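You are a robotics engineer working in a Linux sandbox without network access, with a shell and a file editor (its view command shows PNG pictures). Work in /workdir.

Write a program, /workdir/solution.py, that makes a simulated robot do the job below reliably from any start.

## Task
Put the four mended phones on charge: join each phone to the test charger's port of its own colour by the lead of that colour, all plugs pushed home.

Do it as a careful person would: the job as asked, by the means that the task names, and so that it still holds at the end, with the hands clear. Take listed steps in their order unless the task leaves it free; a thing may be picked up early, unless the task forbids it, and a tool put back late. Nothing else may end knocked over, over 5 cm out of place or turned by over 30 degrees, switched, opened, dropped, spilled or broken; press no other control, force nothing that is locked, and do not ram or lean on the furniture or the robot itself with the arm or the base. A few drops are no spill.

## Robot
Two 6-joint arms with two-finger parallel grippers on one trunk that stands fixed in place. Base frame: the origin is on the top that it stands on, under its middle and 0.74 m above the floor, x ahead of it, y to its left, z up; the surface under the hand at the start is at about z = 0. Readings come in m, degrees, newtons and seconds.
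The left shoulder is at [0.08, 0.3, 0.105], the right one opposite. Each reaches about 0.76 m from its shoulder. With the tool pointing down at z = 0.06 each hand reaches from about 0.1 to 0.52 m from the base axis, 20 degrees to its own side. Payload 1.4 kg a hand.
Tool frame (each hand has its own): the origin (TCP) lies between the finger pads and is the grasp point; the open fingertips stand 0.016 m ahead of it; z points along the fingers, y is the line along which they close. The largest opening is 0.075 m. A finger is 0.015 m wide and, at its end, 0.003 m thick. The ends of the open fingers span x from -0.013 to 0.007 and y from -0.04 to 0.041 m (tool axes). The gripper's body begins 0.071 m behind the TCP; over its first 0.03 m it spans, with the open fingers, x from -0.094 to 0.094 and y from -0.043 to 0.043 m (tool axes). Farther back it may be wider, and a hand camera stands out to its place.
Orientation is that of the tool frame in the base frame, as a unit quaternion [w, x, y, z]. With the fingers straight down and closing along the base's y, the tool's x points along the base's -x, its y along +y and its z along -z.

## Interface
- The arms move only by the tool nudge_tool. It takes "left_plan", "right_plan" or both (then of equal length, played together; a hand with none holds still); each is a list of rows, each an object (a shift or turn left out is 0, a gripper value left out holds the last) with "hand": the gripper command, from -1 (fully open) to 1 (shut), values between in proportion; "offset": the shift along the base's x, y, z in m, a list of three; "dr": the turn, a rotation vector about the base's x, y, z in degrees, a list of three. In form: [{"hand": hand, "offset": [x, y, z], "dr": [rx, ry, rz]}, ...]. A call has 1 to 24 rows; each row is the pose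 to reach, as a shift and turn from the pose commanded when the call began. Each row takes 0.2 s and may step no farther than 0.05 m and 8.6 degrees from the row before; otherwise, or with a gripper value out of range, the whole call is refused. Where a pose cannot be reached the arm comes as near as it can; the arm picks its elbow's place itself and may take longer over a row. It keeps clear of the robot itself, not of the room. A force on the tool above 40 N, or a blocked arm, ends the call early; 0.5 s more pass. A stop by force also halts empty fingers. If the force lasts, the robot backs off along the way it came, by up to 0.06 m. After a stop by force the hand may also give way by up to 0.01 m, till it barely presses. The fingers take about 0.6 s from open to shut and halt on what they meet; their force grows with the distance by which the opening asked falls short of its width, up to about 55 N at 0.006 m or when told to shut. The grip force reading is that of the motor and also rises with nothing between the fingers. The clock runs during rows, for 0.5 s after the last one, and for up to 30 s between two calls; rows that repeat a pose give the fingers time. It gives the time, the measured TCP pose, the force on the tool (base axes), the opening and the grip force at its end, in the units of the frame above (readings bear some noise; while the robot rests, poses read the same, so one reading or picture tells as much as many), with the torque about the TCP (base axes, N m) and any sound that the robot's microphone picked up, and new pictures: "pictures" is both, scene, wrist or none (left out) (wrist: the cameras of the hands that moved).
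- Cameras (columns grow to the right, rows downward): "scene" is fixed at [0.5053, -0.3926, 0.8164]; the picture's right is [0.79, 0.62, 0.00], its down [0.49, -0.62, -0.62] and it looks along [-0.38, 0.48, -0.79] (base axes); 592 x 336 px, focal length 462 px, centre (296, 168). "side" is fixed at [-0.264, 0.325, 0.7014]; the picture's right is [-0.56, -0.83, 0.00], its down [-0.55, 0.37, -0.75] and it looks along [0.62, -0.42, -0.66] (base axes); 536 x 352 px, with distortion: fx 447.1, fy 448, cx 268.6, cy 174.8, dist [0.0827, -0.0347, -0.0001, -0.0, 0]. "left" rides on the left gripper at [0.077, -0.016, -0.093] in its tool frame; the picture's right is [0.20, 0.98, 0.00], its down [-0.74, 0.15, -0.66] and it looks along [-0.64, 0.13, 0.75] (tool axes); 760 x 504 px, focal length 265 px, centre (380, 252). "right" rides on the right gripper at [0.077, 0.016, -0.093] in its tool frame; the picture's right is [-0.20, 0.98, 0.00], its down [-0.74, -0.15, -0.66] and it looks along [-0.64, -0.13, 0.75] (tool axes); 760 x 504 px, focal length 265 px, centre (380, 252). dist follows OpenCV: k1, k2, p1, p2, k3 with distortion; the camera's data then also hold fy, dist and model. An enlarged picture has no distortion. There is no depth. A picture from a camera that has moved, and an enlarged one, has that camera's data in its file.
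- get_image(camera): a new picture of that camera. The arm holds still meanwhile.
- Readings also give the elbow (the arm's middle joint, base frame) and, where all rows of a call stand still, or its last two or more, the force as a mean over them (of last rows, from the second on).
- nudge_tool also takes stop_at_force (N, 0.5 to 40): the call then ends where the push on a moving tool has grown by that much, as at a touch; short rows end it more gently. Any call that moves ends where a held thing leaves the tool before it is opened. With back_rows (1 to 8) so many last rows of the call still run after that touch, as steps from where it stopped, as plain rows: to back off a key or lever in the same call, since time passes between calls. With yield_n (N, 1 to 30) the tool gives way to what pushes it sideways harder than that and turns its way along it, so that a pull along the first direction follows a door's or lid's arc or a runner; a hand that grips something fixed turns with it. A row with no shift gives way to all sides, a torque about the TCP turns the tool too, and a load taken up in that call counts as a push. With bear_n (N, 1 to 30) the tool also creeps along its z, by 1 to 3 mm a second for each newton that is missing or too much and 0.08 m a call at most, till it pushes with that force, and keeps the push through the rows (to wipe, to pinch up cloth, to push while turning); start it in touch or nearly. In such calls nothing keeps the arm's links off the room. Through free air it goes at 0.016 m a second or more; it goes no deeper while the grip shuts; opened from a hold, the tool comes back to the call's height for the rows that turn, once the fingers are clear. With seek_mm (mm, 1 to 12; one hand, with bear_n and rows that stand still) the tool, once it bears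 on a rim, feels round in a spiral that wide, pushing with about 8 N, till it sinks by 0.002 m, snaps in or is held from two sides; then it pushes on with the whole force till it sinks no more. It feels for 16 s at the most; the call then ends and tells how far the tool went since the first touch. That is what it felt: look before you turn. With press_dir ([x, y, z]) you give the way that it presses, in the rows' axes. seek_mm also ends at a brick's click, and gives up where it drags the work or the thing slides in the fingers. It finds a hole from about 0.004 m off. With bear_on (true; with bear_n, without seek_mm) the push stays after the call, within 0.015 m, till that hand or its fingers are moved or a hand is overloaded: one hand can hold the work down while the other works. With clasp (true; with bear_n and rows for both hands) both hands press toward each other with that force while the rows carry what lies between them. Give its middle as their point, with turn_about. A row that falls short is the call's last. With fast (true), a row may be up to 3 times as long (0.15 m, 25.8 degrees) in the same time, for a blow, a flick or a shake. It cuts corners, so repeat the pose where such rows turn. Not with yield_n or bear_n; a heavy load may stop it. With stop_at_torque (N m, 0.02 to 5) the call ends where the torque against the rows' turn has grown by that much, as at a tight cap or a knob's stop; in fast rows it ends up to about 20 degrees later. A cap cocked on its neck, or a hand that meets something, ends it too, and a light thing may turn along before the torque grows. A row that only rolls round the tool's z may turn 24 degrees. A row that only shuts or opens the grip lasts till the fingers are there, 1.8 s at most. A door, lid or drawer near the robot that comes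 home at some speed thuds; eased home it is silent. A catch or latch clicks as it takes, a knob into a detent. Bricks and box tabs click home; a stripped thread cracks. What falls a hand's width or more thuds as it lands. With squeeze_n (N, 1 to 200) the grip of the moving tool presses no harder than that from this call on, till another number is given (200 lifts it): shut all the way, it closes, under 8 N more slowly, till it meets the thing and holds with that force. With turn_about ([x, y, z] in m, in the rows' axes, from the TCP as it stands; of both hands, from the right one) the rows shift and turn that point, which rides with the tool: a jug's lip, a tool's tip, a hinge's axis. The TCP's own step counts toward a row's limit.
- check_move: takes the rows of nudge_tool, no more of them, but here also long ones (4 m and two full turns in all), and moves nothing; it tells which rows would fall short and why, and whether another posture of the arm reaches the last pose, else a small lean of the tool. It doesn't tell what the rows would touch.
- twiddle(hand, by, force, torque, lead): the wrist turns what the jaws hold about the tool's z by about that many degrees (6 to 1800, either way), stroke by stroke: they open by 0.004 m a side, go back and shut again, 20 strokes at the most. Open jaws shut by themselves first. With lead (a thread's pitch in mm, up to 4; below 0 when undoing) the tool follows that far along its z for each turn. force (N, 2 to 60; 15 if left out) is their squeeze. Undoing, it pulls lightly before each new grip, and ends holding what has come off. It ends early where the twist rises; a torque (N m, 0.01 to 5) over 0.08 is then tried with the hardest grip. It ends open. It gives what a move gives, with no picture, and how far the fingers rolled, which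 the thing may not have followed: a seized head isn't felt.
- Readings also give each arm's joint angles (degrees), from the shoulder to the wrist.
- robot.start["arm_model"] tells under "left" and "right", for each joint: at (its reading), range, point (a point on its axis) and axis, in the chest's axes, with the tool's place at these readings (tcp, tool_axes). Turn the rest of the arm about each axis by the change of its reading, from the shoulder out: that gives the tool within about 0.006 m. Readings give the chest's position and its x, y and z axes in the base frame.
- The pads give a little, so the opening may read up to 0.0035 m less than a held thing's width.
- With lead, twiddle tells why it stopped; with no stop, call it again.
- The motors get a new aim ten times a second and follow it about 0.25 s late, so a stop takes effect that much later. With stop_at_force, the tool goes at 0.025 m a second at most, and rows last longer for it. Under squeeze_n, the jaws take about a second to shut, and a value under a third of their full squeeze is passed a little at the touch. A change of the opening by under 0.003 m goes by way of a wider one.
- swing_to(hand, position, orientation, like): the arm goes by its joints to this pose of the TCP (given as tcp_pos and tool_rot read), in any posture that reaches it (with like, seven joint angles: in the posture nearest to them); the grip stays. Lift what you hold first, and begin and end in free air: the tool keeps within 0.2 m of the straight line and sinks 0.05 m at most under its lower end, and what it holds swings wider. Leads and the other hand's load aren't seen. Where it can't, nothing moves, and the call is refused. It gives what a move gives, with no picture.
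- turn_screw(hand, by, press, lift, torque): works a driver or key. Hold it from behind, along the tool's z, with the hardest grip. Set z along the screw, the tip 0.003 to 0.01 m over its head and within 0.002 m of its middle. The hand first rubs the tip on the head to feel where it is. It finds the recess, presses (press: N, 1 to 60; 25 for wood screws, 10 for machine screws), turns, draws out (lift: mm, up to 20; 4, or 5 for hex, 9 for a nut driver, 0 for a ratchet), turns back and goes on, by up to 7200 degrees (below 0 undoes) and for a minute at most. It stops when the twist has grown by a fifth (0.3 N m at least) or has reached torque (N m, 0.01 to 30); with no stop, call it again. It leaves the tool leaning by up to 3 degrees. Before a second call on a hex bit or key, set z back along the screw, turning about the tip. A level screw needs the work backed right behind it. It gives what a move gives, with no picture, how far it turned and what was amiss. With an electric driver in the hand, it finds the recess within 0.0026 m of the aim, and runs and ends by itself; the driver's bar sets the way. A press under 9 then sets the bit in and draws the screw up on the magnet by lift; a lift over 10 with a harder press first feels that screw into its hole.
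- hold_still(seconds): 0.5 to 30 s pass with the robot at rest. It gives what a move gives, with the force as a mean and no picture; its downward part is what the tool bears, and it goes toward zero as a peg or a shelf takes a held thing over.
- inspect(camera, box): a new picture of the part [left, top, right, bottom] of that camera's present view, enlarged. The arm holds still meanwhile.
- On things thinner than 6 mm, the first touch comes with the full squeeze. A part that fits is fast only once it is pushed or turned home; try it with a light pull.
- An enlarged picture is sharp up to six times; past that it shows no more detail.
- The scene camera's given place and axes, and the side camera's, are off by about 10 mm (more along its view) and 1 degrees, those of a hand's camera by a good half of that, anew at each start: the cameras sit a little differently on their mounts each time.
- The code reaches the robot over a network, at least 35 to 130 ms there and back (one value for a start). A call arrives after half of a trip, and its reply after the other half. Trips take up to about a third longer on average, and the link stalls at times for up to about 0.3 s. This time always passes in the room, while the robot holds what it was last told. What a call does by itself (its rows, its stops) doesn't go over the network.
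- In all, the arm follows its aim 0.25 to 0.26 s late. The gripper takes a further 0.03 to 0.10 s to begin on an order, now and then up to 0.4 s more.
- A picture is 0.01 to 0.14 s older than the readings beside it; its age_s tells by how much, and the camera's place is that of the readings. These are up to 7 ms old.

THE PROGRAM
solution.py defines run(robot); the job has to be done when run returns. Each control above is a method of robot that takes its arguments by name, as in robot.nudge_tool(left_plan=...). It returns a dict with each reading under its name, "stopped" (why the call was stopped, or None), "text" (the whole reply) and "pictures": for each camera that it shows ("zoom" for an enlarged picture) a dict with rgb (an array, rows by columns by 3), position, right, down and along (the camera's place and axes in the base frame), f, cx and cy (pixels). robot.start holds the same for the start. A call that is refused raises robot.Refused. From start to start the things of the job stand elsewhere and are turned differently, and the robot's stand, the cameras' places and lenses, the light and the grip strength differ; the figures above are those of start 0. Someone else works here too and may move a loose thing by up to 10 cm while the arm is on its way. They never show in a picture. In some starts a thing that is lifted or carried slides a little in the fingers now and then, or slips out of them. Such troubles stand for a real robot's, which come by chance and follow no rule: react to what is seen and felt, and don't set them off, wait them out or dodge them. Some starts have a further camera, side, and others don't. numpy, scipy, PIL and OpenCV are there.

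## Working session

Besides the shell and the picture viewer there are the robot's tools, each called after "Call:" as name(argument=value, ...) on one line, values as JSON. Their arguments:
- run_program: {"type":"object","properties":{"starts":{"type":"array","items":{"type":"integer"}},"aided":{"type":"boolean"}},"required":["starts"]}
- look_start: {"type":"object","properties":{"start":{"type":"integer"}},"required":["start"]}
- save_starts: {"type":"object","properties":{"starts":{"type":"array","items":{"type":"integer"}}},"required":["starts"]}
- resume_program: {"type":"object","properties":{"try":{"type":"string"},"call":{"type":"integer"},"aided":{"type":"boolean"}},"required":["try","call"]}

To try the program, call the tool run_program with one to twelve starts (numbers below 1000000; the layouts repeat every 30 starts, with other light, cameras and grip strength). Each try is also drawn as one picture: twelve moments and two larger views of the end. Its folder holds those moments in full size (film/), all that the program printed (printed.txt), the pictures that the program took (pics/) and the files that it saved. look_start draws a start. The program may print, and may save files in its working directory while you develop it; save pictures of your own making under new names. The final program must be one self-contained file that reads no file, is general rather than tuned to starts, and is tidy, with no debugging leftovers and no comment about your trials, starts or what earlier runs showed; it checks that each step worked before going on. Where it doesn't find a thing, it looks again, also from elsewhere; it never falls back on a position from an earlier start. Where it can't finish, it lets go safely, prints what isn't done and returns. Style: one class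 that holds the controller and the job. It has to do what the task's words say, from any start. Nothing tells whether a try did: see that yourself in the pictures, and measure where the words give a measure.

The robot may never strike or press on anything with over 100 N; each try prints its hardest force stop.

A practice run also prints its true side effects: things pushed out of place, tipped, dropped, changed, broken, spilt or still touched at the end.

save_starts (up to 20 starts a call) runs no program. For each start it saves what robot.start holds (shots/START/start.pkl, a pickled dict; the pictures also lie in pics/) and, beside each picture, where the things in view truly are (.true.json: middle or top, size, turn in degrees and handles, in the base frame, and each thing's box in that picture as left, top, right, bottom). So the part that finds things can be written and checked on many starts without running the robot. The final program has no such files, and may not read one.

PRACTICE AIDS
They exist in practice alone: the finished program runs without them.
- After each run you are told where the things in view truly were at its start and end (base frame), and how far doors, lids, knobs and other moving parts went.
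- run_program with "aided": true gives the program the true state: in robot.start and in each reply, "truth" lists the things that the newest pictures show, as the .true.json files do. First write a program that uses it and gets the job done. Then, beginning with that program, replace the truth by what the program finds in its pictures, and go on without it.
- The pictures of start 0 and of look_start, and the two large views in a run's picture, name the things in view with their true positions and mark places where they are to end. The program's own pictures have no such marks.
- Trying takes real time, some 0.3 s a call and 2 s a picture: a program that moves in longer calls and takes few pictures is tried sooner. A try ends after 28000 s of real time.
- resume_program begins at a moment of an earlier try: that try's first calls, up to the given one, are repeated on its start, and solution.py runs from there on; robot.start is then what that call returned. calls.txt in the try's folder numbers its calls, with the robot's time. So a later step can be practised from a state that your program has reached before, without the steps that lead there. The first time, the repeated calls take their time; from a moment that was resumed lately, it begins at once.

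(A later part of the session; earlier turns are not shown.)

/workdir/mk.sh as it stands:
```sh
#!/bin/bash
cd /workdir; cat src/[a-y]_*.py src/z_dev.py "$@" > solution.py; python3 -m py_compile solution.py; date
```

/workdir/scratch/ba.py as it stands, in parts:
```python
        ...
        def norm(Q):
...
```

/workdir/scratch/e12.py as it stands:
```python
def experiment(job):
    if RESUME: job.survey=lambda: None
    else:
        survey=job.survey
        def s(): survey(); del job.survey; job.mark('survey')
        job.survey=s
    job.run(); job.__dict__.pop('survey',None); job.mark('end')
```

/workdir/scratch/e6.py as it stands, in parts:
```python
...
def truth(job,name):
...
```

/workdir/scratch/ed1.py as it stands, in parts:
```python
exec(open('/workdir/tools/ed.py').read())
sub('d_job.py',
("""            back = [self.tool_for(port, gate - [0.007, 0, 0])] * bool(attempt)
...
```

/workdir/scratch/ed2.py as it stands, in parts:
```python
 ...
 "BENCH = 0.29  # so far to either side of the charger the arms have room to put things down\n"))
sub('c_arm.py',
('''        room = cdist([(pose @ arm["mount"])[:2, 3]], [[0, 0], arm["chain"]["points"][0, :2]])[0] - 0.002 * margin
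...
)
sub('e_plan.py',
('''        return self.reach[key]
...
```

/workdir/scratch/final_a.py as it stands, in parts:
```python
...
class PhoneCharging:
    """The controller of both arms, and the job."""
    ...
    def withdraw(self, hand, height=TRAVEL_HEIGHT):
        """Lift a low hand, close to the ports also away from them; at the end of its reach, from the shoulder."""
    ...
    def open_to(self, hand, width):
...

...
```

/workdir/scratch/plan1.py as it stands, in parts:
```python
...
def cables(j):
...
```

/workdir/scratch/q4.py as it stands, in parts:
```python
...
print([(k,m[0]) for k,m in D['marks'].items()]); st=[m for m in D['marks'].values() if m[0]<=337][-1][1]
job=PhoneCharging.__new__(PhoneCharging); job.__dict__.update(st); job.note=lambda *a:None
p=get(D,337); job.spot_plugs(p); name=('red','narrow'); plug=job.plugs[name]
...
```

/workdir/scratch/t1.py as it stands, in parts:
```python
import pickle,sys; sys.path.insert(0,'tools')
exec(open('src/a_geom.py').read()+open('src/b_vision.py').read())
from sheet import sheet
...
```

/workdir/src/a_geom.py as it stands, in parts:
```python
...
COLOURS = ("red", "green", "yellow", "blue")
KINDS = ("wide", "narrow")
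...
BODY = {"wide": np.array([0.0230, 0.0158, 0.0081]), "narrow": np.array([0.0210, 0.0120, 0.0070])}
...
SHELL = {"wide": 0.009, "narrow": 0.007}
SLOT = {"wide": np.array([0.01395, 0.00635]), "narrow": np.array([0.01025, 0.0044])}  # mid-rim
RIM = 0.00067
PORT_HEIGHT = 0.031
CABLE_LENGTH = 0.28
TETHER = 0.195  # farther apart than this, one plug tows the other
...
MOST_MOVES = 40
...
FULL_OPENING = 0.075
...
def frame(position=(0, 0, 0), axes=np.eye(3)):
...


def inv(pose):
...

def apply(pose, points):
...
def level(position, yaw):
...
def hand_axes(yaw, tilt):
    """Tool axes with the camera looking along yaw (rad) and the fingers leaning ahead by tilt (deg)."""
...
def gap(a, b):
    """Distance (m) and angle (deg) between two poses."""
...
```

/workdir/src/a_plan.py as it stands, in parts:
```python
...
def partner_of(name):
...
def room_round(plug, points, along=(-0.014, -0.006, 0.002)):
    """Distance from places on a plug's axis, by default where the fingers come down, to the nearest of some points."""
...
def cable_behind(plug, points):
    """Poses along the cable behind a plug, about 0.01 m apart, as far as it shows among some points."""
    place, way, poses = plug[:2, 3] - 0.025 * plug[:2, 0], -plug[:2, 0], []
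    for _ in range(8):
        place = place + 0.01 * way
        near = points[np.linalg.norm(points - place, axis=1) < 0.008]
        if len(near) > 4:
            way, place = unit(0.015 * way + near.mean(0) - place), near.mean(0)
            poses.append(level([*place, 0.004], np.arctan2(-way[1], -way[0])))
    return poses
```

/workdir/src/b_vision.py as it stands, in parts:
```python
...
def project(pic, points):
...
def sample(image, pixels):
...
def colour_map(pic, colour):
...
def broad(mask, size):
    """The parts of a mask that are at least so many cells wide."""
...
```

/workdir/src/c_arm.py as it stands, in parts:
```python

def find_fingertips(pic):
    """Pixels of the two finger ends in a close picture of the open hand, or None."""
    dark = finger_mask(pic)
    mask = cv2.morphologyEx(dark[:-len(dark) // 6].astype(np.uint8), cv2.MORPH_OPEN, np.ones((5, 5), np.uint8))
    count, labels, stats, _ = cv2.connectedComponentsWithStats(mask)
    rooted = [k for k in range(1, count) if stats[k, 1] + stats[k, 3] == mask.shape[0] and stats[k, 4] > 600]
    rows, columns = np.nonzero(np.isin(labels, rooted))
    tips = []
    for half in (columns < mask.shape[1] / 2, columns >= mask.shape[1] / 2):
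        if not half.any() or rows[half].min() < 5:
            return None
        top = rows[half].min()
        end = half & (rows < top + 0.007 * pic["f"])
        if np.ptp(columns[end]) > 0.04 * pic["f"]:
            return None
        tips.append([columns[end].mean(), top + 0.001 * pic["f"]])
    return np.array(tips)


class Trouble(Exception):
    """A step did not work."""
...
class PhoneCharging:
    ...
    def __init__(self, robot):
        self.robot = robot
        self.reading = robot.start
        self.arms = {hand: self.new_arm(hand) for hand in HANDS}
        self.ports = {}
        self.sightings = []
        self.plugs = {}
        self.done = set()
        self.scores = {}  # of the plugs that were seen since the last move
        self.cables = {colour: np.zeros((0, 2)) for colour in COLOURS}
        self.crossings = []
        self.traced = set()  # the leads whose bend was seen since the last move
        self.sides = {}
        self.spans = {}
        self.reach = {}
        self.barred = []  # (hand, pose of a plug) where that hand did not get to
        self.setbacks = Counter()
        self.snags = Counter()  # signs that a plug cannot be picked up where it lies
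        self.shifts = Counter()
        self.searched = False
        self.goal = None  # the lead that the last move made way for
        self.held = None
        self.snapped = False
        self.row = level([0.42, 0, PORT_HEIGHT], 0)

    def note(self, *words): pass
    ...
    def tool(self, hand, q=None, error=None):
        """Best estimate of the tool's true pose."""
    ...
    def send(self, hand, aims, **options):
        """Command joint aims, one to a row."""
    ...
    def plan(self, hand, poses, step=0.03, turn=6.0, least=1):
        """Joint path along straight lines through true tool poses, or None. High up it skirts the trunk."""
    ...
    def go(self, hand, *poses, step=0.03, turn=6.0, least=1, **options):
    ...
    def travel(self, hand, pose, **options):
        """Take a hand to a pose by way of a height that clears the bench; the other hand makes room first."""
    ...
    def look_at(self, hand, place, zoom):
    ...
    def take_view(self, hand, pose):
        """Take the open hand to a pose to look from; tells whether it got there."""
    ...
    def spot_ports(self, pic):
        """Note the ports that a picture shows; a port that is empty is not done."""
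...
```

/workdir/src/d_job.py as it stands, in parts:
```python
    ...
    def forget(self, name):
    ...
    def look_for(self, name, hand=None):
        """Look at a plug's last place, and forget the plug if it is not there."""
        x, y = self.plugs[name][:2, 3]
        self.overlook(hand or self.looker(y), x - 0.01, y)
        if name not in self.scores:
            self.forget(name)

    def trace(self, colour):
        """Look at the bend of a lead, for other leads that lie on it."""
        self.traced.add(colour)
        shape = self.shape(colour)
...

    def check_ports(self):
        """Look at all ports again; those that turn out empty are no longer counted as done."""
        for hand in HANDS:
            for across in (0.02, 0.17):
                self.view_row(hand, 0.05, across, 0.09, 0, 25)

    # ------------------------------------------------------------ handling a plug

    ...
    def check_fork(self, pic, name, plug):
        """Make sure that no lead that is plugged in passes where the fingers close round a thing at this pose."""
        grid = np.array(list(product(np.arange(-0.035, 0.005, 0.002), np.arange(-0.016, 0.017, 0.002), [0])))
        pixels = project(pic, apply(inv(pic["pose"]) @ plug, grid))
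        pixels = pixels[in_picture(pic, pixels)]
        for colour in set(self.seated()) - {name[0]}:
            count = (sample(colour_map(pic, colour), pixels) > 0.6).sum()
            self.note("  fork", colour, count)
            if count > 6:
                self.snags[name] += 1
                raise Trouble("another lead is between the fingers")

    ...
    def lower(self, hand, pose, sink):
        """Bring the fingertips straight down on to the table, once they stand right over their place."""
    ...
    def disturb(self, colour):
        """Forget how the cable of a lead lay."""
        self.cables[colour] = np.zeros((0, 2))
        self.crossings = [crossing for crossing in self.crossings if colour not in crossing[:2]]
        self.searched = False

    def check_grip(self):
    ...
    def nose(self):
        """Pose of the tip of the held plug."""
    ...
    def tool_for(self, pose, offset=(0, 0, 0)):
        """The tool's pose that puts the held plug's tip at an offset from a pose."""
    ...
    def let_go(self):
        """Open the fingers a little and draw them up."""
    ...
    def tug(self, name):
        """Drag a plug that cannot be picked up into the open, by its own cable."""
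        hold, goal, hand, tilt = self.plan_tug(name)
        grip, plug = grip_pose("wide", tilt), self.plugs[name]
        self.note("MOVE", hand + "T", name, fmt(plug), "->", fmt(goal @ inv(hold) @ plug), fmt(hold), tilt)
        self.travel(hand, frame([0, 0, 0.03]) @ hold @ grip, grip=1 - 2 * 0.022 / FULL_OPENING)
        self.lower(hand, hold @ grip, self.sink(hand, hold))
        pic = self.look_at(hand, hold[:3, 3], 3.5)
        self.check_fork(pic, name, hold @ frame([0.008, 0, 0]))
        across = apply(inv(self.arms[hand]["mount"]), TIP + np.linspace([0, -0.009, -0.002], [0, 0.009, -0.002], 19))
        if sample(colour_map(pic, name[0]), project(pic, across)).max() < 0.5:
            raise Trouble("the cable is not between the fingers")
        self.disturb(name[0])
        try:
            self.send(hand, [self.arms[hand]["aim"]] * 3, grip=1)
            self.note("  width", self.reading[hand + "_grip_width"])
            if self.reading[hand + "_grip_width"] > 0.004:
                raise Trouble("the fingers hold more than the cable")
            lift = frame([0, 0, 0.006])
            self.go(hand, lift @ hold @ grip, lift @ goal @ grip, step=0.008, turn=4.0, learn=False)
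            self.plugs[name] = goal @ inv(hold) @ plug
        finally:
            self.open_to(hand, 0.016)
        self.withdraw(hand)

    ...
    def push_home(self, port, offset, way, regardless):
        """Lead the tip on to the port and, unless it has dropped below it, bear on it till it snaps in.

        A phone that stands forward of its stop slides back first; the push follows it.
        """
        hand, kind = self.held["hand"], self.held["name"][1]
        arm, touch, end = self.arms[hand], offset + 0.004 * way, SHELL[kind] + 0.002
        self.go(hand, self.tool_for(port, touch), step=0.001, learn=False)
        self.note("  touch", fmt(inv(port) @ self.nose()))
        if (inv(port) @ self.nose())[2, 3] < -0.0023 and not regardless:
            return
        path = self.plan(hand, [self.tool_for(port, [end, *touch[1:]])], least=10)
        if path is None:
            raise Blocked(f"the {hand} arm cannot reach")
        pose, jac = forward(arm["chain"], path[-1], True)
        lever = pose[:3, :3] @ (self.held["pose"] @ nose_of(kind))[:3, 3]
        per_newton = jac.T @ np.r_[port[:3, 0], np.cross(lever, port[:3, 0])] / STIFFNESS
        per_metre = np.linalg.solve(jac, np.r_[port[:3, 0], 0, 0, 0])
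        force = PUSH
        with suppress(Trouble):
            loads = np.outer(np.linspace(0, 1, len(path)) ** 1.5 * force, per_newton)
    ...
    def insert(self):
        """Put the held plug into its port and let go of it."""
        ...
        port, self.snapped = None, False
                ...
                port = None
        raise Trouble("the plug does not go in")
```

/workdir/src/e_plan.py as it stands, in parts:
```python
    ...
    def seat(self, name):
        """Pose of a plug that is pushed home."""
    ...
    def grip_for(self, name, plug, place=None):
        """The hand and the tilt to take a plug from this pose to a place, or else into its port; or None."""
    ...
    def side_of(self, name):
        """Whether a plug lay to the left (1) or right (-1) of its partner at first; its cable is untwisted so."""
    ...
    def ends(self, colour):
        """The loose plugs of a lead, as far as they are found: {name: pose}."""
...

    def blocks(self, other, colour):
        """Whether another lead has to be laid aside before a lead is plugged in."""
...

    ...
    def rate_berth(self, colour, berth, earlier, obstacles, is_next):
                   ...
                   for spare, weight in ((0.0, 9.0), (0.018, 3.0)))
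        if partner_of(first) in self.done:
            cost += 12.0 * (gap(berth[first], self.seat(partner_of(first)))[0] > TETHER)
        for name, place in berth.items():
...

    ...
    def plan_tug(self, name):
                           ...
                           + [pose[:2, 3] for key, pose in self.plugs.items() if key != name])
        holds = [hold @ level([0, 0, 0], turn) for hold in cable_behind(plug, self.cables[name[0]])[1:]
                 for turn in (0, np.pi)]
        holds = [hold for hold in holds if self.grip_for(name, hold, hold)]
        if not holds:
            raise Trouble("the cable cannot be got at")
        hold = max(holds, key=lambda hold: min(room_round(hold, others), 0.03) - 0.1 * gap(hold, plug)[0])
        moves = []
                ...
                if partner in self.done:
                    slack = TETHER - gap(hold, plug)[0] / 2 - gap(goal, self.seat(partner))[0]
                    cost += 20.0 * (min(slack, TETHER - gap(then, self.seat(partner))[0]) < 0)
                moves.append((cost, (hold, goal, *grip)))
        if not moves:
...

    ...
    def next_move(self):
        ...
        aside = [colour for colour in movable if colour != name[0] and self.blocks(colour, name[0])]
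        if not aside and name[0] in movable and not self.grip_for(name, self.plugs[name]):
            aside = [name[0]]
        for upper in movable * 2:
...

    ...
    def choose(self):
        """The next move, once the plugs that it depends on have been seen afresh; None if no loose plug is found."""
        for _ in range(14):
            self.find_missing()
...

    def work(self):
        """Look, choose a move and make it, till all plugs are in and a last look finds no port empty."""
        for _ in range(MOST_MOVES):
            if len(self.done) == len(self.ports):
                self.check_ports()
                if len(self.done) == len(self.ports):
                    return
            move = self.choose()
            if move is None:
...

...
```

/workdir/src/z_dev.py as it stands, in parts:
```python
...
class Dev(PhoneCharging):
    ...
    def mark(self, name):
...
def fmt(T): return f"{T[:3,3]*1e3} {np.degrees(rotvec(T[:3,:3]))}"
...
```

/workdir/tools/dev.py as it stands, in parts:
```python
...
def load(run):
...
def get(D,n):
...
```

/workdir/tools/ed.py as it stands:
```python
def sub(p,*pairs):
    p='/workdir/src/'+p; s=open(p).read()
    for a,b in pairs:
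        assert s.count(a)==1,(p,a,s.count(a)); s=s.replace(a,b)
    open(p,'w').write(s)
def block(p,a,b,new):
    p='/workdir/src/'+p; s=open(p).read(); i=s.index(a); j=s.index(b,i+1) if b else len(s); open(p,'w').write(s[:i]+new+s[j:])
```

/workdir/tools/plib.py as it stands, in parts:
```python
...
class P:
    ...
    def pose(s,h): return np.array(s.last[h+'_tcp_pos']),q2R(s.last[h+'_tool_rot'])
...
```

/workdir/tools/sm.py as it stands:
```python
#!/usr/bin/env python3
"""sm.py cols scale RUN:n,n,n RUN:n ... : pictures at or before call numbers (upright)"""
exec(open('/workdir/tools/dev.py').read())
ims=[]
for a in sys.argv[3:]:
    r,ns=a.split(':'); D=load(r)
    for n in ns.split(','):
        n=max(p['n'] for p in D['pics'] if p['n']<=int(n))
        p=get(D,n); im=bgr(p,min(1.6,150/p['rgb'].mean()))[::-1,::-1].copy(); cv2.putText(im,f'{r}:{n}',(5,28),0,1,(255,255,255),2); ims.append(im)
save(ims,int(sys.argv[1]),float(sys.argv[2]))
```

```bash
cd /workdir && grep -n "def check_ports" -A7 src/d_job.py && grep -n "def work" -A8 src/e_plan.py && python3 - <<'E'
import sys; sys.path.insert(0,'tools')
from ed import *
sub('b_vision.py',('''def find_fingertips(pic):''','''def bare_area(pic, colour, kind, port):
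    """How much of a port's rim and slot shows, m². A plug that is home hides them and leaves all in its own colour."""
    cell, half = 0.0001, SLOT[kind][0] / 2 + 0.005
    y, z = np.meshgrid(np.arange(-half, half, cell), np.arange(0.009, -0.006, -cell))
    share = sample(colour_map(pic, colour), project(pic, apply(port, np.stack([0 * y, y, z], -1))))
    labels = cv2.connectedComponents(broad(share < 0.35, 3))[1]
    return np.isin(labels, np.r_[0, labels[0], labels[:, 0], labels[:, -1]], invert=True).sum() * cell ** 2


def find_fingertips(pic):'''))
sub('d_job.py',
('np.arange(-0.035, 0.005, 0.002), np.arange(-0.016, 0.017, 0.002)','np.arange(-0.035, 0.010, 0.002), np.arange(-0.018, 0.019, 0.002)'),
('''        """Lead the tip on to the port and, unless it has dropped below it, bear on it till it snaps in.

        A phone that stands forward of its stop slides back first; the push follows it.
        """
        hand, kind = self.held["hand"], self.held["name"][1]
        arm, touch, end = self.arms[hand], offset + 0.004 * way, SHELL[kind] + 0.002
        self.go(hand, self.tool_for(port, touch), step=0.001, learn=False)
        self.note("  touch", fmt(inv(port) @ self.nose()))
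        if (inv(port) @ self.nose())[2, 3] < -0.0023 and not regardless:
            return
        path = self.plan(hand, [self.tool_for(port, [end, *touch[1:]])], least=10)
''','''        """Lead the tip on to the port and, unless it has dropped below it, push."""
        touch = offset + 0.004 * way
        self.go(self.held["hand"], self.tool_for(port, touch), step=0.001, learn=False)
        self.note("  touch", fmt(inv(port) @ self.nose()))
        if regardless or (inv(port) @ self.nose())[2, 3] > -0.0023:
            self.push(port @ frame(touch * [0, 1, 1]))

    def push(self, port):
        """Bear on the held plug till it snaps in, and ease off.

        A phone that stands forward of its stop slides back first; the push follows it.
        """
        hand, kind = self.held["hand"], self.held["name"][1]
        arm, end = self.arms[hand], SHELL[kind] + 0.002
        path = self.plan(hand, [self.tool_for(port, [end, 0, 0])], least=10)
'''),
('''                self.forget(name)
                self.let_go()
                return
''','''                self.forget(name)
                self.grips[name] = self.held, self.tool(hand)
                self.let_go()
                return
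'''),
('''        raise Trouble("the plug does not go in")
''','''        raise Trouble("the plug does not go in")

    def is_loose(self, name):
        """Look closely at a plug's port, for a rim that shows round the plug; a port that is empty is not done."""
        hand, port = self.grips[name][0]["hand"], self.ports[name]
        for back, tilt in ((0.015, 12), (0.04, 25)):
            if self.take_view(hand, frame([port[0, 3] - back, port[1, 3], 0.085], hand_axes(0, tilt))):
                pic = self.look_at(hand, port[:3, 3], 6)
                self.spot_ports(pic)
                self.note("BARE", name, round(bare_area(pic, *name, inv(pic["pose"]) @ port) * 1e6, 1), name in self.done)
                return name in self.done and bare_area(pic, *name, inv(pic["pose"]) @ port) > BARE_AREA
        return False

    def push_again(self, name):
        """Grip a plug in its port where it was let go, and push it home once more."""
        (held, tool), kind = self.grips[name], name[1]
        hand, behind = held["hand"], frame([-0.008, 0, 0]) @ tool
        self.note("MOVE", hand + "P", name, fmt(self.seat(name)))
        opening = BODY["wide"][1] + 0.013
        self.travel(hand, frame([0, 0, 0.03]) @ behind, grip=1 - 2 * opening / FULL_OPENING)
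        self.lower(hand, behind, 0.0)
        self.go(hand, frame([-0.003, 0, 0]) @ tool, step=0.002, learn=False)
        self.held, self.snapped = held, False
        try:
            self.send(hand, [self.arms[hand]["aim"]] * 3, grip=1)
            self.check_grip()
            self.push(frame(self.nose()[:3, 3], self.row[:3, :3]) @ frame([0.001 - SHELL[kind], 0, 0]))
            self.note("TRY", hand, name, self.snapped)
        finally:
            self.let_go()
'''),
('''        self.travel(hand, frame([0, 0, 0.03]) @ hold @ grip, grip=1 - 2 * 0.022 / FULL_OPENING)
''','''        self.tugged[name[0]].append(hold[:2, 3])
        self.travel(hand, frame([0, 0, 0.03]) @ hold @ grip, grip=1 - 2 * 0.022 / FULL_OPENING)
'''),
('''        self.cables[colour] = np.zeros((0, 2))
''','''        self.cables[colour], self.tugged[colour] = np.zeros((0, 2)), []
'''))
block('d_job.py','    def check_ports(self):','    # ------------------------------------------------------------ handling a plug','')
sub('c_arm.py',('''        self.done = set()
''','''        self.done = set()
        self.grips = {}  # how each plug was held when it snapped in: (held, pose of the tool)
'''),('''        self.crossings = []
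''','''        self.crossings = []
        self.tugged = {colour: [] for colour in COLOURS}  # where the fingers did not get hold of a cable
'''))
sub('a_geom.py',('''PORT_HEIGHT = 0.031
''','''BARE_AREA = 3e-6  # m² of a port that may show round a plug that is home
PORT_HEIGHT = 0.031
'''))
sub('a_plan.py',('for _ in range(8):','for _ in range(14):'))
sub('e_plan.py',
('''        holds = [hold @ level([0, 0, 0], turn) for hold in cable_behind(plug, self.cables[name[0]])[1:]
                 for turn in (0, np.pi)]
''','''        own = self.cables[name[0]]
        line = cable_behind(plug, own)
        strand = own[cdist(own, [pose[:2, 3] for pose in [plug, plug @ frame([-0.02, 0, 0])] + line]).min(1) > 0.014]
        hazards = np.vstack([others, strand] + self.tugged[name[0]])
        holds = [hold @ level([0, 0, 0], turn) for hold in line[1:12] for turn in (0, np.pi)]
'''),
('min(room_round(hold, others), 0.03)','min(room_round(hold, hazards), 0.03)'),
('''                    slack = TETHER - gap(hold, plug)[0] / 2 - gap(goal, self.seat(partner))[0]
                    cost += 20.0 * (min(slack, TETHER - gap(then, self.seat(partner))[0]) < 0)
''','''                    seat = self.seat(partner)
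                    limit = max(TETHER - gap(hold, plug)[0] / 2, gap(hold, seat)[0] + 0.01)
                    cost += 20.0 * (gap(goal, seat)[0] > limit or gap(then, seat)[0] > TETHER)
'''),
('''    def blocks(self, other, colour):''','''    def overtakes(self, ends):
        """Whether a lead's wide plug would pass the narrow one on its way to its port, which ties a loop."""
        wide, narrow = (next(iter(ends))[0], "wide"), (next(iter(ends))[0], "narrow")
        return len(ends) == 2 and self.side_of(narrow) * (self.ports[wide][1, 3] - ends[narrow][1, 3]) > 0.04

    def blocks(self, other, colour):'''),
('''        if partner_of(first) in self.done:
            cost += 12.0''','''        cost += (9.0 if is_next else 1.0) * self.overtakes(berth)
        if partner_of(first) in self.done:
            cost += 12.0'''),
('''        if not aside and name[0] in movable and not self.grip_for(name, self.plugs[name]):
''','''        awkward = not self.grip_for(name, self.plugs[name]) or self.overtakes(self.ends(name[0]))
        if not aside and name[0] in movable and awkward:
'''),
('''    def work(self):
        """Look, choose a move and make it, till all plugs are in and a last look finds no port empty."""
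        for _ in range(MOST_MOVES):
            if len(self.done) == len(self.ports):
                self.check_ports()
                if len(self.done) == len(self.ports):
                    return
''','''    def check_plugs(self):
        """Look at every plug in its port and push those that have worked loose, till none is left."""
        for _ in range(4):
            names = sorted(self.done, key=lambda name: -self.ports[name][1, 3])
            loose = [name for name in names if self.is_loose(name)]
            if not loose:
                return
            for name in loose:
                with suppress(Trouble):
                    self.push_again(name)
        self.done -= {name for name in loose if self.is_loose(name)}

    def work(self):
        """Look, choose a move and make it, till all plugs are in and a last look finds them home."""
        for _ in range(MOST_MOVES):
            if len(self.done) == len(self.ports):
                self.check_plugs()
                if len(self.done) == len(self.ports):
                    return
'''))
E
cat >> scratch/q4.py <<'E'
D=load('036_start155'); ports=D['state']['ports']
for p in D['pics']:
    p=get(D,p['n']); name=min(ports,key=lambda k:np.linalg.norm(project(p,apply(inv(p['pose']),ports[k][:3,3]))-[380,252]))
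    print(p['n'],name,round(bare_area(p,*name,inv(p['pose'])@ports[name])*1e6,1))
E
sed -i "s/job.note=lambda \*a:None/job.note=lambda *a:None; job.tugged={c:[] for c in COLOURS}/" scratch/q4.py; python3 scratch/q4.py | tail -24
```

```text
96:    def check_ports(self):
97-        """Look at all ports again; those that turn out empty are no longer counted as done."""
98-        for hand in HANDS:
99-            for across in (0.02, 0.17):
100-                self.view_row(hand, 0.05, across, 0.09, 0, 25)
101-
102-    # ------------------------------------------------------------ handling a plug
103-
318:    def work(self):
319-        """Look, choose a move and make it, till all plugs are in and a last look finds no port empty."""
320-        for _ in range(MOST_MOVES):
321-            if len(self.done) == len(self.ports):
322-                self.check_ports()
323-                if len(self.done) == len(self.ports):
324-                    return
325-            move = self.choose()
326-            if move is None:
[('survey', 35), ('m1', 53), ('m2', 71), ('m3', 100), ('m4', 125), ('m5', 166), ('m6', 194), ('m7', 209), ('m8', 231), ('m9', 247), ('m10', 278), ('m11', 307), ('m12', 330), ('m13', 334), ('m14', 344), ('m15', 351), ('m16', 360), ('m17', 367), ('m18', 374), ('end', 378)]
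[360.25  67.25   4.  ] [  0.    0.  -64.5] [('left', 25.0), ('right', 25.0)]
[355.    75.13   4.  ] [  0.     0.   -59.16] [('left', 25.0), ('right', 25.0)]
[349.4  82.9   4. ] [  0.    0.  -55.9] [('left', 25.0), ('right', 25.0)]
[343.53  91.76   4.  ] [  0.    0.  -56.3] [('left', 25.0), ('right', 25.0)]
[337.53  99.76   4.  ] [  0.     0.   -54.19] [('left', 25.0), ('right', 25.0)]
[331. 107.   4.] [  0.     0.   -50.05] [('left', 25.0), ('right', 25.0)]
[324.   114.22   4.  ] [  0.     0.   -47.28] [('left', 25.0), ('right', 25.0)]
[316.4 120.2   4. ] [  0.     0.   -41.28] [('left', 25.0), None]
['[355.    75.13   4.  ] [  0.     0.   120.84]', '[265.    75.13   4.  ] [  0.     0.   120.84]', 'right', 25.0]Traceback (most recent call last):
  File "<stdin>", line 3, in <module>
  File "/workdir/tools/ed.py", line 4, in sub
    assert s.count(a)==1,(p,a,s.count(a)); s=s.replace(a,b)
           ^^^^^^^^^^^^^
AssertionError: ('/workdir/src/b_vision.py', 'def find_fingertips(pic):', 0)
Traceback (most recent call last):
  File "/workdir/scratch/q4.py", line 18, in <module>
    print(p['n'],name,round(bare_area(p,*name,inv(p['pose'])@ports[name])*1e6,1))
                            ^^^^^^^^^
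NameError: name 'bare_area' is not defined
```

```bash
cd /workdir && grep -n "def find_fingertips\|^PORT_HEIGHT\|for _ in range(8)\|self.done = set()\|self.crossings = \[\]$" src/*.py; cat > scratch/ed1.py <<'E'
import sys; sys.path.insert(0,'/workdir/tools')
from ed import *
open('/workdir/src/b_vision.py','a').write('''

def bare_area(pic, colour, kind, port):
    """How much of a port's rim and slot shows, m². A plug that is home hides them and leaves all in its own colour."""
    cell, half = 0.0001, SLOT[kind][0] / 2 + 0.005
    y, z = np.meshgrid(np.arange(-half, half, cell), np.arange(0.009, -0.006, -cell))
    share = sample(colour_map(pic, colour), project(pic, apply(port, np.stack([0 * y, y, z], -1))))
    labels = cv2.connectedComponents(broad(share < 0.35, 3))[1]
    return np.isin(labels, np.r_[0, labels[0], labels[:, 0], labels[:, -1]], invert=True).sum() * cell ** 2
''')
sub('d_job.py',
('np.arange(-0.035, 0.005, 0.002), np.arange(-0.016, 0.017, 0.002)','np.arange(-0.035, 0.010, 0.002), np.arange(-0.018, 0.019, 0.002)'),
('''        """Lead the tip on to the port and, unless it has dropped below it, bear on it till it snaps in.

        A phone that stands forward of its stop slides back first; the push follows it.
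        """
        hand, kind = self.held["hand"], self.held["name"][1]
        arm, touch, end = self.arms[hand], offset + 0.004 * way, SHELL[kind] + 0.002
        self.go(hand, self.tool_for(port, touch), step=0.001, learn=False)
        self.note("  touch", fmt(inv(port) @ self.nose()))
        if (inv(port) @ self.nose())[2, 3] < -0.0023 and not regardless:
            return
        path = self.plan(hand, [self.tool_for(port, [end, *touch[1:]])], least=10)
''','''        """Lead the tip on to the port and, unless it has dropped below it, push."""
        touch = offset + 0.004 * way
        self.go(self.held["hand"], self.tool_for(port, touch), step=0.001, learn=False)
        self.note("  touch", fmt(inv(port) @ self.nose()))
        if regardless or (inv(port) @ self.nose())[2, 3] > -0.0023:
            self.push(port @ frame(touch * [0, 1, 1]))

    def push(self, port):
        """Bear on the held plug till it snaps in, and ease off.

        A phone that stands forward of its stop slides back first; the push follows it.
        """
        hand, kind = self.held["hand"], self.held["name"][1]
        arm, end = self.arms[hand], SHELL[kind] + 0.002
        path = self.plan(hand, [self.tool_for(port, [end, 0, 0])], least=10)
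'''),
('''                self.forget(name)
                self.let_go()
                return
''','''                self.forget(name)
                self.grips[name] = self.held, self.tool(hand)
                self.let_go()
                return
'''),
('''        raise Trouble("the plug does not go in")
''','''        raise Trouble("the plug does not go in")

    def is_loose(self, name):
        """Look closely at a plug's port, for a rim that shows round the plug; a port that is empty is not done."""
        hand, port = self.grips[name][0]["hand"], self.ports[name]
        for back, tilt in ((0.015, 12), (0.04, 25)):
            if self.take_view(hand, frame([port[0, 3] - back, port[1, 3], 0.085], hand_axes(0, tilt))):
                pic = self.look_at(hand, port[:3, 3], 6)
                self.spot_ports(pic)
                self.note("BARE", name, round(bare_area(pic, *name, inv(pic["pose"]) @ port) * 1e6, 1), name in self.done)
                return name in self.done and bare_area(pic, *name, inv(pic["pose"]) @ port) > BARE_AREA
        return False

    def push_again(self, name):
        """Grip a plug in its port where it was let go, and push it home once more."""
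        (held, tool), kind = self.grips[name], name[1]
        hand, behind = held["hand"], frame([-0.008, 0, 0]) @ tool
        self.note("MOVE", hand + "P", name, fmt(self.seat(name)))
        opening = BODY["wide"][1] + 0.013
        self.travel(hand, frame([0, 0, 0.03]) @ behind, grip=1 - 2 * opening / FULL_OPENING)
        self.lower(hand, behind, 0.0)
        self.go(hand, frame([-0.003, 0, 0]) @ tool, step=0.002, learn=False)
        self.held, self.snapped = held, False
        try:
            self.send(hand, [self.arms[hand]["aim"]] * 3, grip=1)
            self.check_grip()
            self.push(frame(self.nose()[:3, 3], self.row[:3, :3]) @ frame([0.001 - SHELL[kind], 0, 0]))
            self.note("TRY", hand, name, self.snapped)
        finally:
            self.let_go()
'''),
('''        self.travel(hand, frame([0, 0, 0.03]) @ hold @ grip, grip=1 - 2 * 0.022 / FULL_OPENING)
''','''        self.tugged[name[0]].append(hold[:2, 3])
        self.travel(hand, frame([0, 0, 0.03]) @ hold @ grip, grip=1 - 2 * 0.022 / FULL_OPENING)
'''),
('''        self.cables[colour] = np.zeros((0, 2))
''','''        self.cables[colour], self.tugged[colour] = np.zeros((0, 2)), []
'''))
block('d_job.py','    def check_ports(self):','    # ------------------------------------------------------------ handling a plug','')
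sub('c_arm.py',('''        self.done = set()
''','''        self.done = set()
        self.grips = {}  # how each plug was held when it snapped in: (held, pose of the tool)
'''),('''        self.crossings = []
''','''        self.crossings = []
        self.tugged = {colour: [] for colour in COLOURS}  # where the fingers did not get hold of a cable
'''))
sub('a_geom.py',('''PORT_HEIGHT = 0.031
''','''BARE_AREA = 3e-6  # m² of a port that may show round a plug that is home
PORT_HEIGHT = 0.031
'''))
sub('a_plan.py',('for _ in range(8):','for _ in range(14):'))
sub('e_plan.py',
('''        holds = [hold @ level([0, 0, 0], turn) for hold in cable_behind(plug, self.cables[name[0]])[1:]
                 for turn in (0, np.pi)]
''','''        own = self.cables[name[0]]
        line = cable_behind(plug, own)
        strand = own[cdist(own, [pose[:2, 3] for pose in [plug, plug @ frame([-0.02, 0, 0])] + line]).min(1) > 0.014]
        hazards = np.vstack([others, strand] + self.tugged[name[0]])
        holds = [hold @ level([0, 0, 0], turn) for hold in line[1:12] for turn in (0, np.pi)]
'''),
('min(room_round(hold, others), 0.03)','min(room_round(hold, hazards), 0.03)'),
('''                    slack = TETHER - gap(hold, plug)[0] / 2 - gap(goal, self.seat(partner))[0]
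                    cost += 20.0 * (min(slack, TETHER - gap(then, self.seat(partner))[0]) < 0)
''','''                    seat = self.seat(partner)
                    limit = max(TETHER - gap(hold, plug)[0] / 2, gap(hold, seat)[0] + 0.01)
                    cost += 20.0 * (gap(goal, seat)[0] > limit or gap(then, seat)[0] > TETHER)
'''),
('''    def blocks(self, other, colour):''','''    def overtakes(self, ends):
        """Whether a lead's wide plug would pass the narrow one on its way to its port, which ties a loop."""
        wide, narrow = product([next(iter(ends))[0]], KINDS)
        return len(ends) == 2 and self.side_of(narrow) * (self.ports[wide][1, 3] - ends[narrow][1, 3]) > 0.04

    def blocks(self, other, colour):'''),
('''        if partner_of(first) in self.done:
            cost += 12.0''','''        cost += (9.0 if is_next else 1.0) * self.overtakes(berth)
        if partner_of(first) in self.done:
            cost += 12.0'''),
('''        if not aside and name[0] in movable and not self.grip_for(name, self.plugs[name]):
''','''        awkward = not self.grip_for(name, self.plugs[name]) or self.overtakes(self.ends(name[0]))
        if not aside and name[0] in movable and awkward:
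'''),
('''    def work(self):
        """Look, choose a move and make it, till all plugs are in and a last look finds no port empty."""
        for _ in range(MOST_MOVES):
            if len(self.done) == len(self.ports):
                self.check_ports()
                if len(self.done) == len(self.ports):
                    return
''','''    def check_plugs(self):
        """Look at every plug in its port and push those that have worked loose, till none is left."""
        for _ in range(4):
            names = sorted(self.done, key=lambda name: -self.ports[name][1, 3])
            loose = [name for name in names if self.is_loose(name)]
            if not loose:
                return
            for name in loose:
                with suppress(Trouble):
                    self.push_again(name)
        self.done -= {name for name in loose if self.is_loose(name)}

    def work(self):
        """Look, choose a move and make it, till all plugs are in and a last look finds them home."""
        for _ in range(MOST_MOVES):
            if len(self.done) == len(self.ports):
                self.check_plugs()
                if len(self.done) == len(self.ports):
                    return
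'''))
E
tail -5 src/b_vision.py; head -5 src/c_arm.py; python3 scratch/ed1.py && python3 scratch/q4.py | tail -24
```

```text
src/a_geom.py:28:PORT_HEIGHT = 0.031
src/a_plan.py:41:    for _ in range(8):
src/c_arm.py:2:def find_fingertips(pic):
src/c_arm.py:39:        self.done = set()
src/c_arm.py:42:        self.crossings = []
    labels = cv2.connectedComponents((weight > 0).astype(np.uint8))[1]
    weight *= labels == labels.flat[total.argmax()]
    shift = (np.indices(total.shape) * weight).sum((1, 2)) / weight.sum() - span
    return guess @ frame([0, shift[1] * cell, shift[0] * cell]), total.max()


def find_fingertips(pic):
    """Pixels of the two finger ends in a close picture of the open hand, or None."""
    dark = finger_mask(pic)
    mask = cv2.morphologyEx(dark[:-len(dark) // 6].astype(np.uint8), cv2.MORPH_OPEN, np.ones((5, 5), np.uint8))
[316.4 120.2   4. ] [  0.     0.   -41.28] [('left', 25.0), None]
[308.12 123.65   4.  ] [  0.     0.   -29.26] [('left', 25.0), None]
[299.   125.14   4.  ] [  0.     0.   -16.29] [('left', 25.0), None]
[291.29 123.71   4.  ] [0.   0.   0.12] [('left', 25.0), None]
[283.63 119.88   4.  ] [ 0.    0.   16.91] [('left', 25.0), None]
[277.54 114.31   4.  ] [ 0.    0.   32.86] [('left', 25.0), ('left', 12.5)]
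[273.83 107.5    4.  ] [ 0.   0.  50.3] [('left', 25.0), ('left', 25.0)]
['[283.63 119.88   4.  ] [ 0.    0.   16.91]', '[193.63 119.88   4.  ] [ 0.    0.   16.91]', 'left', 25.0]
380 ('red', 'wide') 13.1
382 ('red', 'wide') 24.9
384 ('green', 'wide') 0.0
386 ('green', 'wide') 0.0
388 ('green', 'narrow') 0.0
390 ('green', 'narrow') 0.0
392 ('green', 'narrow') 0.0
394 ('yellow', 'wide') 0.6
396 ('yellow', 'wide') 0.1
399 ('blue', 'wide') 0.0
401 ('blue', 'wide') 0.0
403 ('blue', 'narrow') 0.0
405 ('blue', 'narrow') 0.0
407 ('yellow', 'narrow') 0.0
409 ('yellow', 'narrow') 0.0
411 ('yellow', 'narrow') 0.0
```

```bash
cd /workdir && python3 - <<'E'
import sys; sys.path.insert(0,'/workdir/tools')
from ed import *
sub('e_plan.py',('''                    cost += 20.0 * (gap(goal, seat)[0] > limit or gap(then, seat)[0] > TETHER)
''','''                    strain = max(gap(goal, seat)[0] - limit, gap(then, seat)[0] - TETHER)
                    cost += (strain > 0) * (15.0 + 500 * strain)
'''))
E
python3 scratch/q4.py | grep "'left', 25.0\]"
cat scratch/e12.py > scratch/e18.py; cat >> scratch/e18.py <<'E'
# loosen some plugs before the last check, to practise the repair
class Dev(Dev):
    def check_plugs(self):
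        if 'loosened' not in self.__dict__:
            self.loosened=True; self.mark('allin')
            g=np.random.default_rng(int(self.robot.start['pictures']['left']['rgb'].sum())%100000)
            names=sorted(self.done)
            for k in g.permutation(8)[:5]:
                name=names[k]; held,tool=self.grips[name]; hand=held['hand']
                how=g.choice(['pull','down','side']); d=g.uniform(0.008,0.02)
                try:
                    behind=frame([-0.008,0,0])@tool
                    self.travel(hand,frame([0,0,0.03])@behind,grip=1-2*0.028/FULL_OPENING); self.lower(hand,behind,0.0)
                    self.go(hand,frame([-0.003,0,0])@tool,step=0.002,learn=False)
                    self.send(hand,[self.arms[hand]['aim']]*3,grip=1)
                    t0=self.tool(hand)
                    v={'pull':[-d,0,0],'down':[-0.004,0,-d*0.6],'side':[-0.004,d*0.6*g.choice([-1,1]),0]}[how]
                    self.go(hand,frame(v)@t0,step=0.002,learn=False)
                    self.note('NOTE loosen',name,how,round(d*1e3),(self.tool(hand)-t0)[:3,3]*1e3,self.reading[hand+'_ft_force'])
                    arm=self.arms[hand]; self.send(hand,[arm['q']+arm['edges'].mean(0)]*2)
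                    self.open_to(hand,0.026); self.withdraw(hand)
                except Trouble as e: self.note('NOTE loosen failed',e)
            self.mark('loosened')
        return PhoneCharging.check_plugs(self)
    def is_loose(self,name):
        r=PhoneCharging.is_loose(self,name); t=self.robot.truth.get(f'{name[1]} {name[0]} plug')
        self.note('   TRUE',t and (t['centre'],t['yaw'],t['tilt'])); return r
E
./mk.sh scratch/e18.py
```

```text
['[283.63 119.88   4.  ] [ 0.    0.   16.91]', '[253.63  89.88   4.  ] [ 0.    0.   16.91]', 'left', 25.0]
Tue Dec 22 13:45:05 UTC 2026
```

Call:
run_program(starts=[155,174], aided=true)

```text
start 155: the program ran to its end; ended at 853 s after 435 calls; force stops 0; side effects: none; picture: runs/037_start155/film.png
truly, at the start (base frame, m): green lead middle [0.319, -0.069, 0.002]; wide green plug middle [0.393, -0.011, 0.004], turned -74.0 degrees; narrow green plug middle [0.413, -0.08, 0.004], turned -74.0 degrees; red lead middle [0.328, 0.189, 0.002]; wide red plug middle [0.411, 0.144, 0.004], turned -95.0 degrees; narrow red plug middle [0.418, 0.216, 0.004], turned -95.0 degrees; blue lead middle [0.285, -0.284, 0.002]; wide blue plug middle [0.335, -0.207, 0.004], turned -52.0 degrees; narrow blue plug middle [0.379, -0.264, 0.004], turned -52.0 degrees; yellow lead middle [0.26, 0.059, 0.002]; wide yellow plug middle [0.353, 0.074, 0.004], turned -59.0 degrees; narrow yellow plug middle [0.316, 0.135, 0.004], turned -59.0 degrees; large camera middle [0.415, -0.359, 0.016], turned -86.0 degrees; small camera middle [0.339, -0.359, 0.016], turned -90.0 degrees; green phone middle [0.509, 0.225, 0.031], turned -90.0 degrees; logic board middle [0.415, -0.415, 0.015], turned -86.0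 degrees
truly, at the end (base frame, m): green lead middle [0.36, 0.129, 0.024]; wide green plug middle [0.423, 0.028, 0.031], turned -91.0 degrees; narrow green plug middle [0.423, 0.225, 0.031], turned -90.0 degrees; red lead middle [0.338, 0.099, 0.021]; wide red plug middle [0.423, 0.064, 0.031], turned -90.0 degrees; narrow red plug middle [0.423, 0.137, 0.031], turned -90.0 degrees; blue lead middle [0.333, -0.074, 0.016]; wide blue plug middle [0.423, -0.044, 0.03], turned -90.0 degrees; narrow blue plug middle [0.414, -0.118, 0.031], turned -90.0 degrees; yellow lead middle [0.358, -0.108, 0.028]; wide yellow plug middle [0.423, -0.008, 0.031], turned -90.0 degrees; narrow yellow plug middle [0.423, -0.204, 0.031], turned -91.0 degrees; small camera middle [0.339, -0.359, 0.016], turned -90.0 degrees; large camera middle [0.415, -0.359, 0.016], turned -86.0 degrees; selfie camera middle [0.349, -0.415, 0.015], turned -85.0 degrees; logic board middle [0.415, -0.415, 0.015], turned -86.0 degrees
All four phones are on charge.

start 174: the program ran to its end; ended at 656 s after 332 calls; force stops 0; side effects: none; picture: runs/037_start174/film.png
truly, at the start (base frame, m): green lead middle [0.279, -0.06, 0.002]; wide green plug middle [0.366, -0.024, 0.004], turned -89.0 degrees; narrow green plug middle [0.366, -0.096, 0.004], turned -89.0 degrees; red lead middle [0.177, 0.157, 0.002]; wide red plug middle [0.267, 0.13, 0.004], turned -84.0 degrees; narrow red plug middle [0.259, 0.201, 0.004], turned -84.0 degrees; blue lead middle [0.316, -0.183, 0.002]; wide blue plug middle [0.41, -0.191, 0.004], turned -118.0 degrees; narrow blue plug middle [0.377, -0.255, 0.004], turned -118.0 degrees; yellow lead middle [0.302, 0.027, 0.002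]; wide yellow plug middle [0.396, 0.021, 0.004], turned -71.0 degrees; narrow yellow plug middle [0.372, 0.089, 0.004], turned -71.0 degrees; large camera middle [0.415, -0.359, 0.016], turned -86.0 degrees; small camera middle [0.339, -0.359, 0.016], turned -90.0 degrees; green phone middle [0.509, 0.225, 0.031], turned -90.0 degrees; logic board middle [0.415, -0.415, 0.015], turned -86.0 degrees
truly, at the end (base frame, m): green lead middle [0.36, 0.128, 0.024]; wide green plug middle [0.423, 0.028, 0.031], turned -90.0 degrees; narrow green plug middle [0.423, 0.225, 0.031], turned -90.0 degrees; red lead middle [0.339, 0.091, 0.017]; wide red plug middle [0.423, 0.064, 0.031], turned -90.0 degrees; narrow red plug middle [0.423, 0.137, 0.031], turned -90.0 degrees; blue lead middle [0.333, -0.082, 0.016]; wide blue plug middle [0.423, -0.044, 0.031], turned -90.0 degrees; narrow blue plug middle [0.414, -0.117, 0.03], turned -90.0 degrees; yellow lead middle [0.357, -0.11, 0.026]; wide yellow plug middle [0.423, -0.008, 0.031], turned -90.0 degrees; narrow yellow plug middle [0.423, -0.205, 0.031], turned -90.0 degrees; small camera middle [0.339, -0.359, 0.016], turned -90.0 degrees; large camera middle [0.415, -0.359, 0.016], turned -86.0 degrees; selfie camera middle [0.349, -0.415, 0.015], turned -85.0 degrees; logic board middle [0.415, -0.415, 0.015], turned -86.0 degrees
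All four phones are on charge.
```

```bash
cd /workdir && for s in 155 174; do python3 tools/mv.py 037 $s | tr '\n' '|' | cut -c1-700; echo; sed -n '/MARK allin/,$p' runs/037_start$s/log.txt | grep -E "NOTE|BARE|TRUE|MOVE|press|TRY|width|HEARD|rest|landed|SEND" | sed 's/np.float64//g' | cut -c1-140 | awk '/TRUE/{printf " %s", substr($0,index($0,"TRUE")); next} {printf "\n%s",$0}'; echo; done
```

```text
== 155 |  41 l:Yw(343,80,36)>(234,29,2) |  59 l:Rw(403,150,-9)>(218,-97,2) |  81 l:Gw(385,-6,18) IN |  106 l:Gn(404,-66,-9) IN |  133 r:Bw(333,-199,36) IN |  155 r:Bn(362,-189,-45) IN |  180 r:Rn(223,66,27)>(216,-61,2) |  196 l:Yw(230,22,-9) IN |  217 r:Yn(374,90,18) !220 another lead is between the fingers |  224 lT:Yn(378,85,18)>(351,15,11) |  234 r:Yn(350,85,36) !237 another lead is between the fingers |  241 lT:Yn(350,84,36)>(326,11,22) |  251 r:Yn(339,74,36) IN |  277 l:Rn(211,-64,0)>(213,47,2) |  291 l:Rw(207,-72,-27) IN |  315 l:Rn(324,110,9) !317 another lead is between the fingers |  320 lT:Rn(328,107,9)>(298,44,5) |  330 l:Rn(321,115,18) !335 another lead is between the fingers |  


[741|372]   landed [ 1.08  0.58 -0.1 ]
[747|375] NOTE loosen ('green', 'wide') down 19 [-1.02 -0.87 -1.51] [0.1, -2.8, 10.7]
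[757|381]   landed [ 0.71 -0.62  1.6 ]
[763|384] NOTE loosen ('yellow', 'wide') side 20 [-2.05 -3.37 -0.15] [-5.8, 9.5, -0.2]
[780|392]   landed [-1.01 -1.1  -1.03]
[785|395] NOTE loosen ('yellow', 'narrow') side 17 [-1.63  3.41 -0.1 ] [7.2, -0.6, 0.9]
[796|401]   landed [-0.66 -0.47 -0.14]
[802|404] NOTE loosen ('blue', 'narrow') pull 18 [-10.94   0.64  -0.19] [7.8, 3.1, 0.8]
[813|410]   landed [-1.   -0.05  0.35]
[819|413] NOTE loosen ('blue', 'wide') down 17 [-1.46  1.37 -0.48] [3.4, 3.6, 4.0]
[829|419] BARE ('green', 'narrow') 0.0 True TRUE ([0.423, 0.225, 0.031], -90.0, 90)
[832|421] BARE ('red', 'narrow') 0.0 True TRUE ([0.423, 0.137, 0.031], -90.0, 90)
[834|423] BARE ('red', 'wide') 0.0 True TRUE ([0.423, 0.064, 0.031], -90.0, 90)
[836|425] BARE ('green', 'wide') 0.3 True TRUE ([0.423, 0.028, 0.031], -91.0, 91)
[838|427] BARE ('yellow', 'wide') 0.3 True TRUE ([0.423, -0.008, 0.031], -90.0, 90)
[846|430] BARE ('blue', 'wide') 0.4 True TRUE ([0.423, -0.044, 0.03], -90.0, 92)
[848|432] BARE ('blue', 'narrow') 0.0 True TRUE ([0.414, -0.118, 0.031], -90.0, 91)
[850|434] BARE ('yellow', 'narrow') 0.0 True TRUE ([0.423, -0.204, 0.031], -91.0, 90)
== 174 |  44 l:Yw(383,26,18)>(209,10,1) |  62 l:Gw(351,-22,0) IN |  86 l:Gn(358,-87,-27) IN |  116 r:Bw(397,-185,-27) IN |  137 r:Bn(351,-197,-45) IN |  161 r:Yw(210,3,-9) IN |  182 r:Yn(289,105,63) IN |  207 l:Rw(253,132,9) IN |  231 l12:Rn(269,212,81)>(228,100,1) |  245 l:Rn(249,126,36) IN !272 loosen ('blue', 'wide') pull 11 [-2.29 2.1 0.08] [7.9, 4.7,  !282 loosen ('green', 'wide') pull 9 [-1.69 -2.55 0.3 ] [6.7, -6. !292 loosen ('blue', 'narrow') pull 18 [-10.45 0.72 0.33] [7.2, 2 !302 loosen ('red', 'narrow') side 12 [-0.3 0.65 0.12] [5.0, -5.2 !311 loosen ('red', 'wide') down 15 [-1.11 -1.81 -0.57] [3.0, -1.|


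[539|269]   landed [0.17 0.17 0.14]
[545|272] NOTE loosen ('blue', 'wide') pull 11 [-2.29  2.1   0.08] [7.9, 4.7, -0.3]
[561|279]   landed [-0.29 -0.51 -0.26]
[566|282] NOTE loosen ('green', 'wide') pull 9 [-1.69 -2.55  0.3 ] [6.7, -6.0, 2.5]
[581|289]   landed [0.3  0.3  0.25]
[588|292] NOTE loosen ('blue', 'narrow') pull 18 [-10.45   0.72   0.33] [7.2, 2.9, 0.3]
[602|299]   landed [-0.21 -0.82  0.29]
[608|302] NOTE loosen ('red', 'narrow') side 12 [-0.3   0.65  0.12] [5.0, -5.2, 1.4]
[619|308]   landed [0.5  1.11 0.1 ]
[624|311] NOTE loosen ('red', 'wide') down 15 [-1.11 -1.81 -0.57] [3.0, -1.9, 4.2]
[632|316] BARE ('green', 'narrow') 0.0 True TRUE ([0.423, 0.225, 0.031], -90.0, 90)
[634|318] BARE ('red', 'narrow') 0.0 True TRUE ([0.423, 0.137, 0.031], -90.0, 91)
[636|320] BARE ('red', 'wide') 0.0 True TRUE ([0.423, 0.064, 0.031], -90.0, 91)
[639|322] BARE ('green', 'wide') 0.0 True TRUE ([0.423, 0.028, 0.031], -90.0, 91)
[646|325] BARE ('yellow', 'wide') 0.0 True TRUE ([0.423, -0.008, 0.031], -90.0, 90)
[648|327] BARE ('blue', 'wide') 1.4 True TRUE ([0.423, -0.044, 0.031], -90.0, 91)
[651|329] BARE ('blue', 'narrow') 0.0 True TRUE ([0.414, -0.117, 0.03], -90.0, 92)
[653|331] BARE ('yellow', 'narrow') 0.0 True TRUE ([0.423, -0.205, 0.031], -90.0, 90)
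```

```bash
cd /workdir && python3 tools/mv.py 037 155 | tail -8 | cut -c1-120; grep -E "fork" runs/037_start155/log.txt | awk '$4>0' | tr '\n' ' '; python3 tools/sm.py 4 0.6 037_start155:220,230,237,247,254,258,317,326,335,345,350,353
```

```text
  251 r:Yn(339,74,36) IN 
  277 l:Rn(211,-64,0)>(213,47,2) 
  291 l:Rw(207,-72,-27) IN 
  315 l:Rn(324,110,9) !317 another lead is between the fingers 
  320 lT:Rn(328,107,9)>(298,44,5) 
  330 l:Rn(321,115,18) !335 another lead is between the fingers 
  338 lT:Rn(321,113,18)>(322,17,11) 
  348 l:Rn(310,110,27) IN !375 loosen ('green', 'wide') down 19 [-1.02 -0.87 -1.51] [0.1, - !384 loosen ('yellow', 'wide
[427|220]   fork green 51 [464|237]   fork green 27 [634|317]   fork green 18 [661|332]   fork green 6 [666|335]   fork green 11 
```

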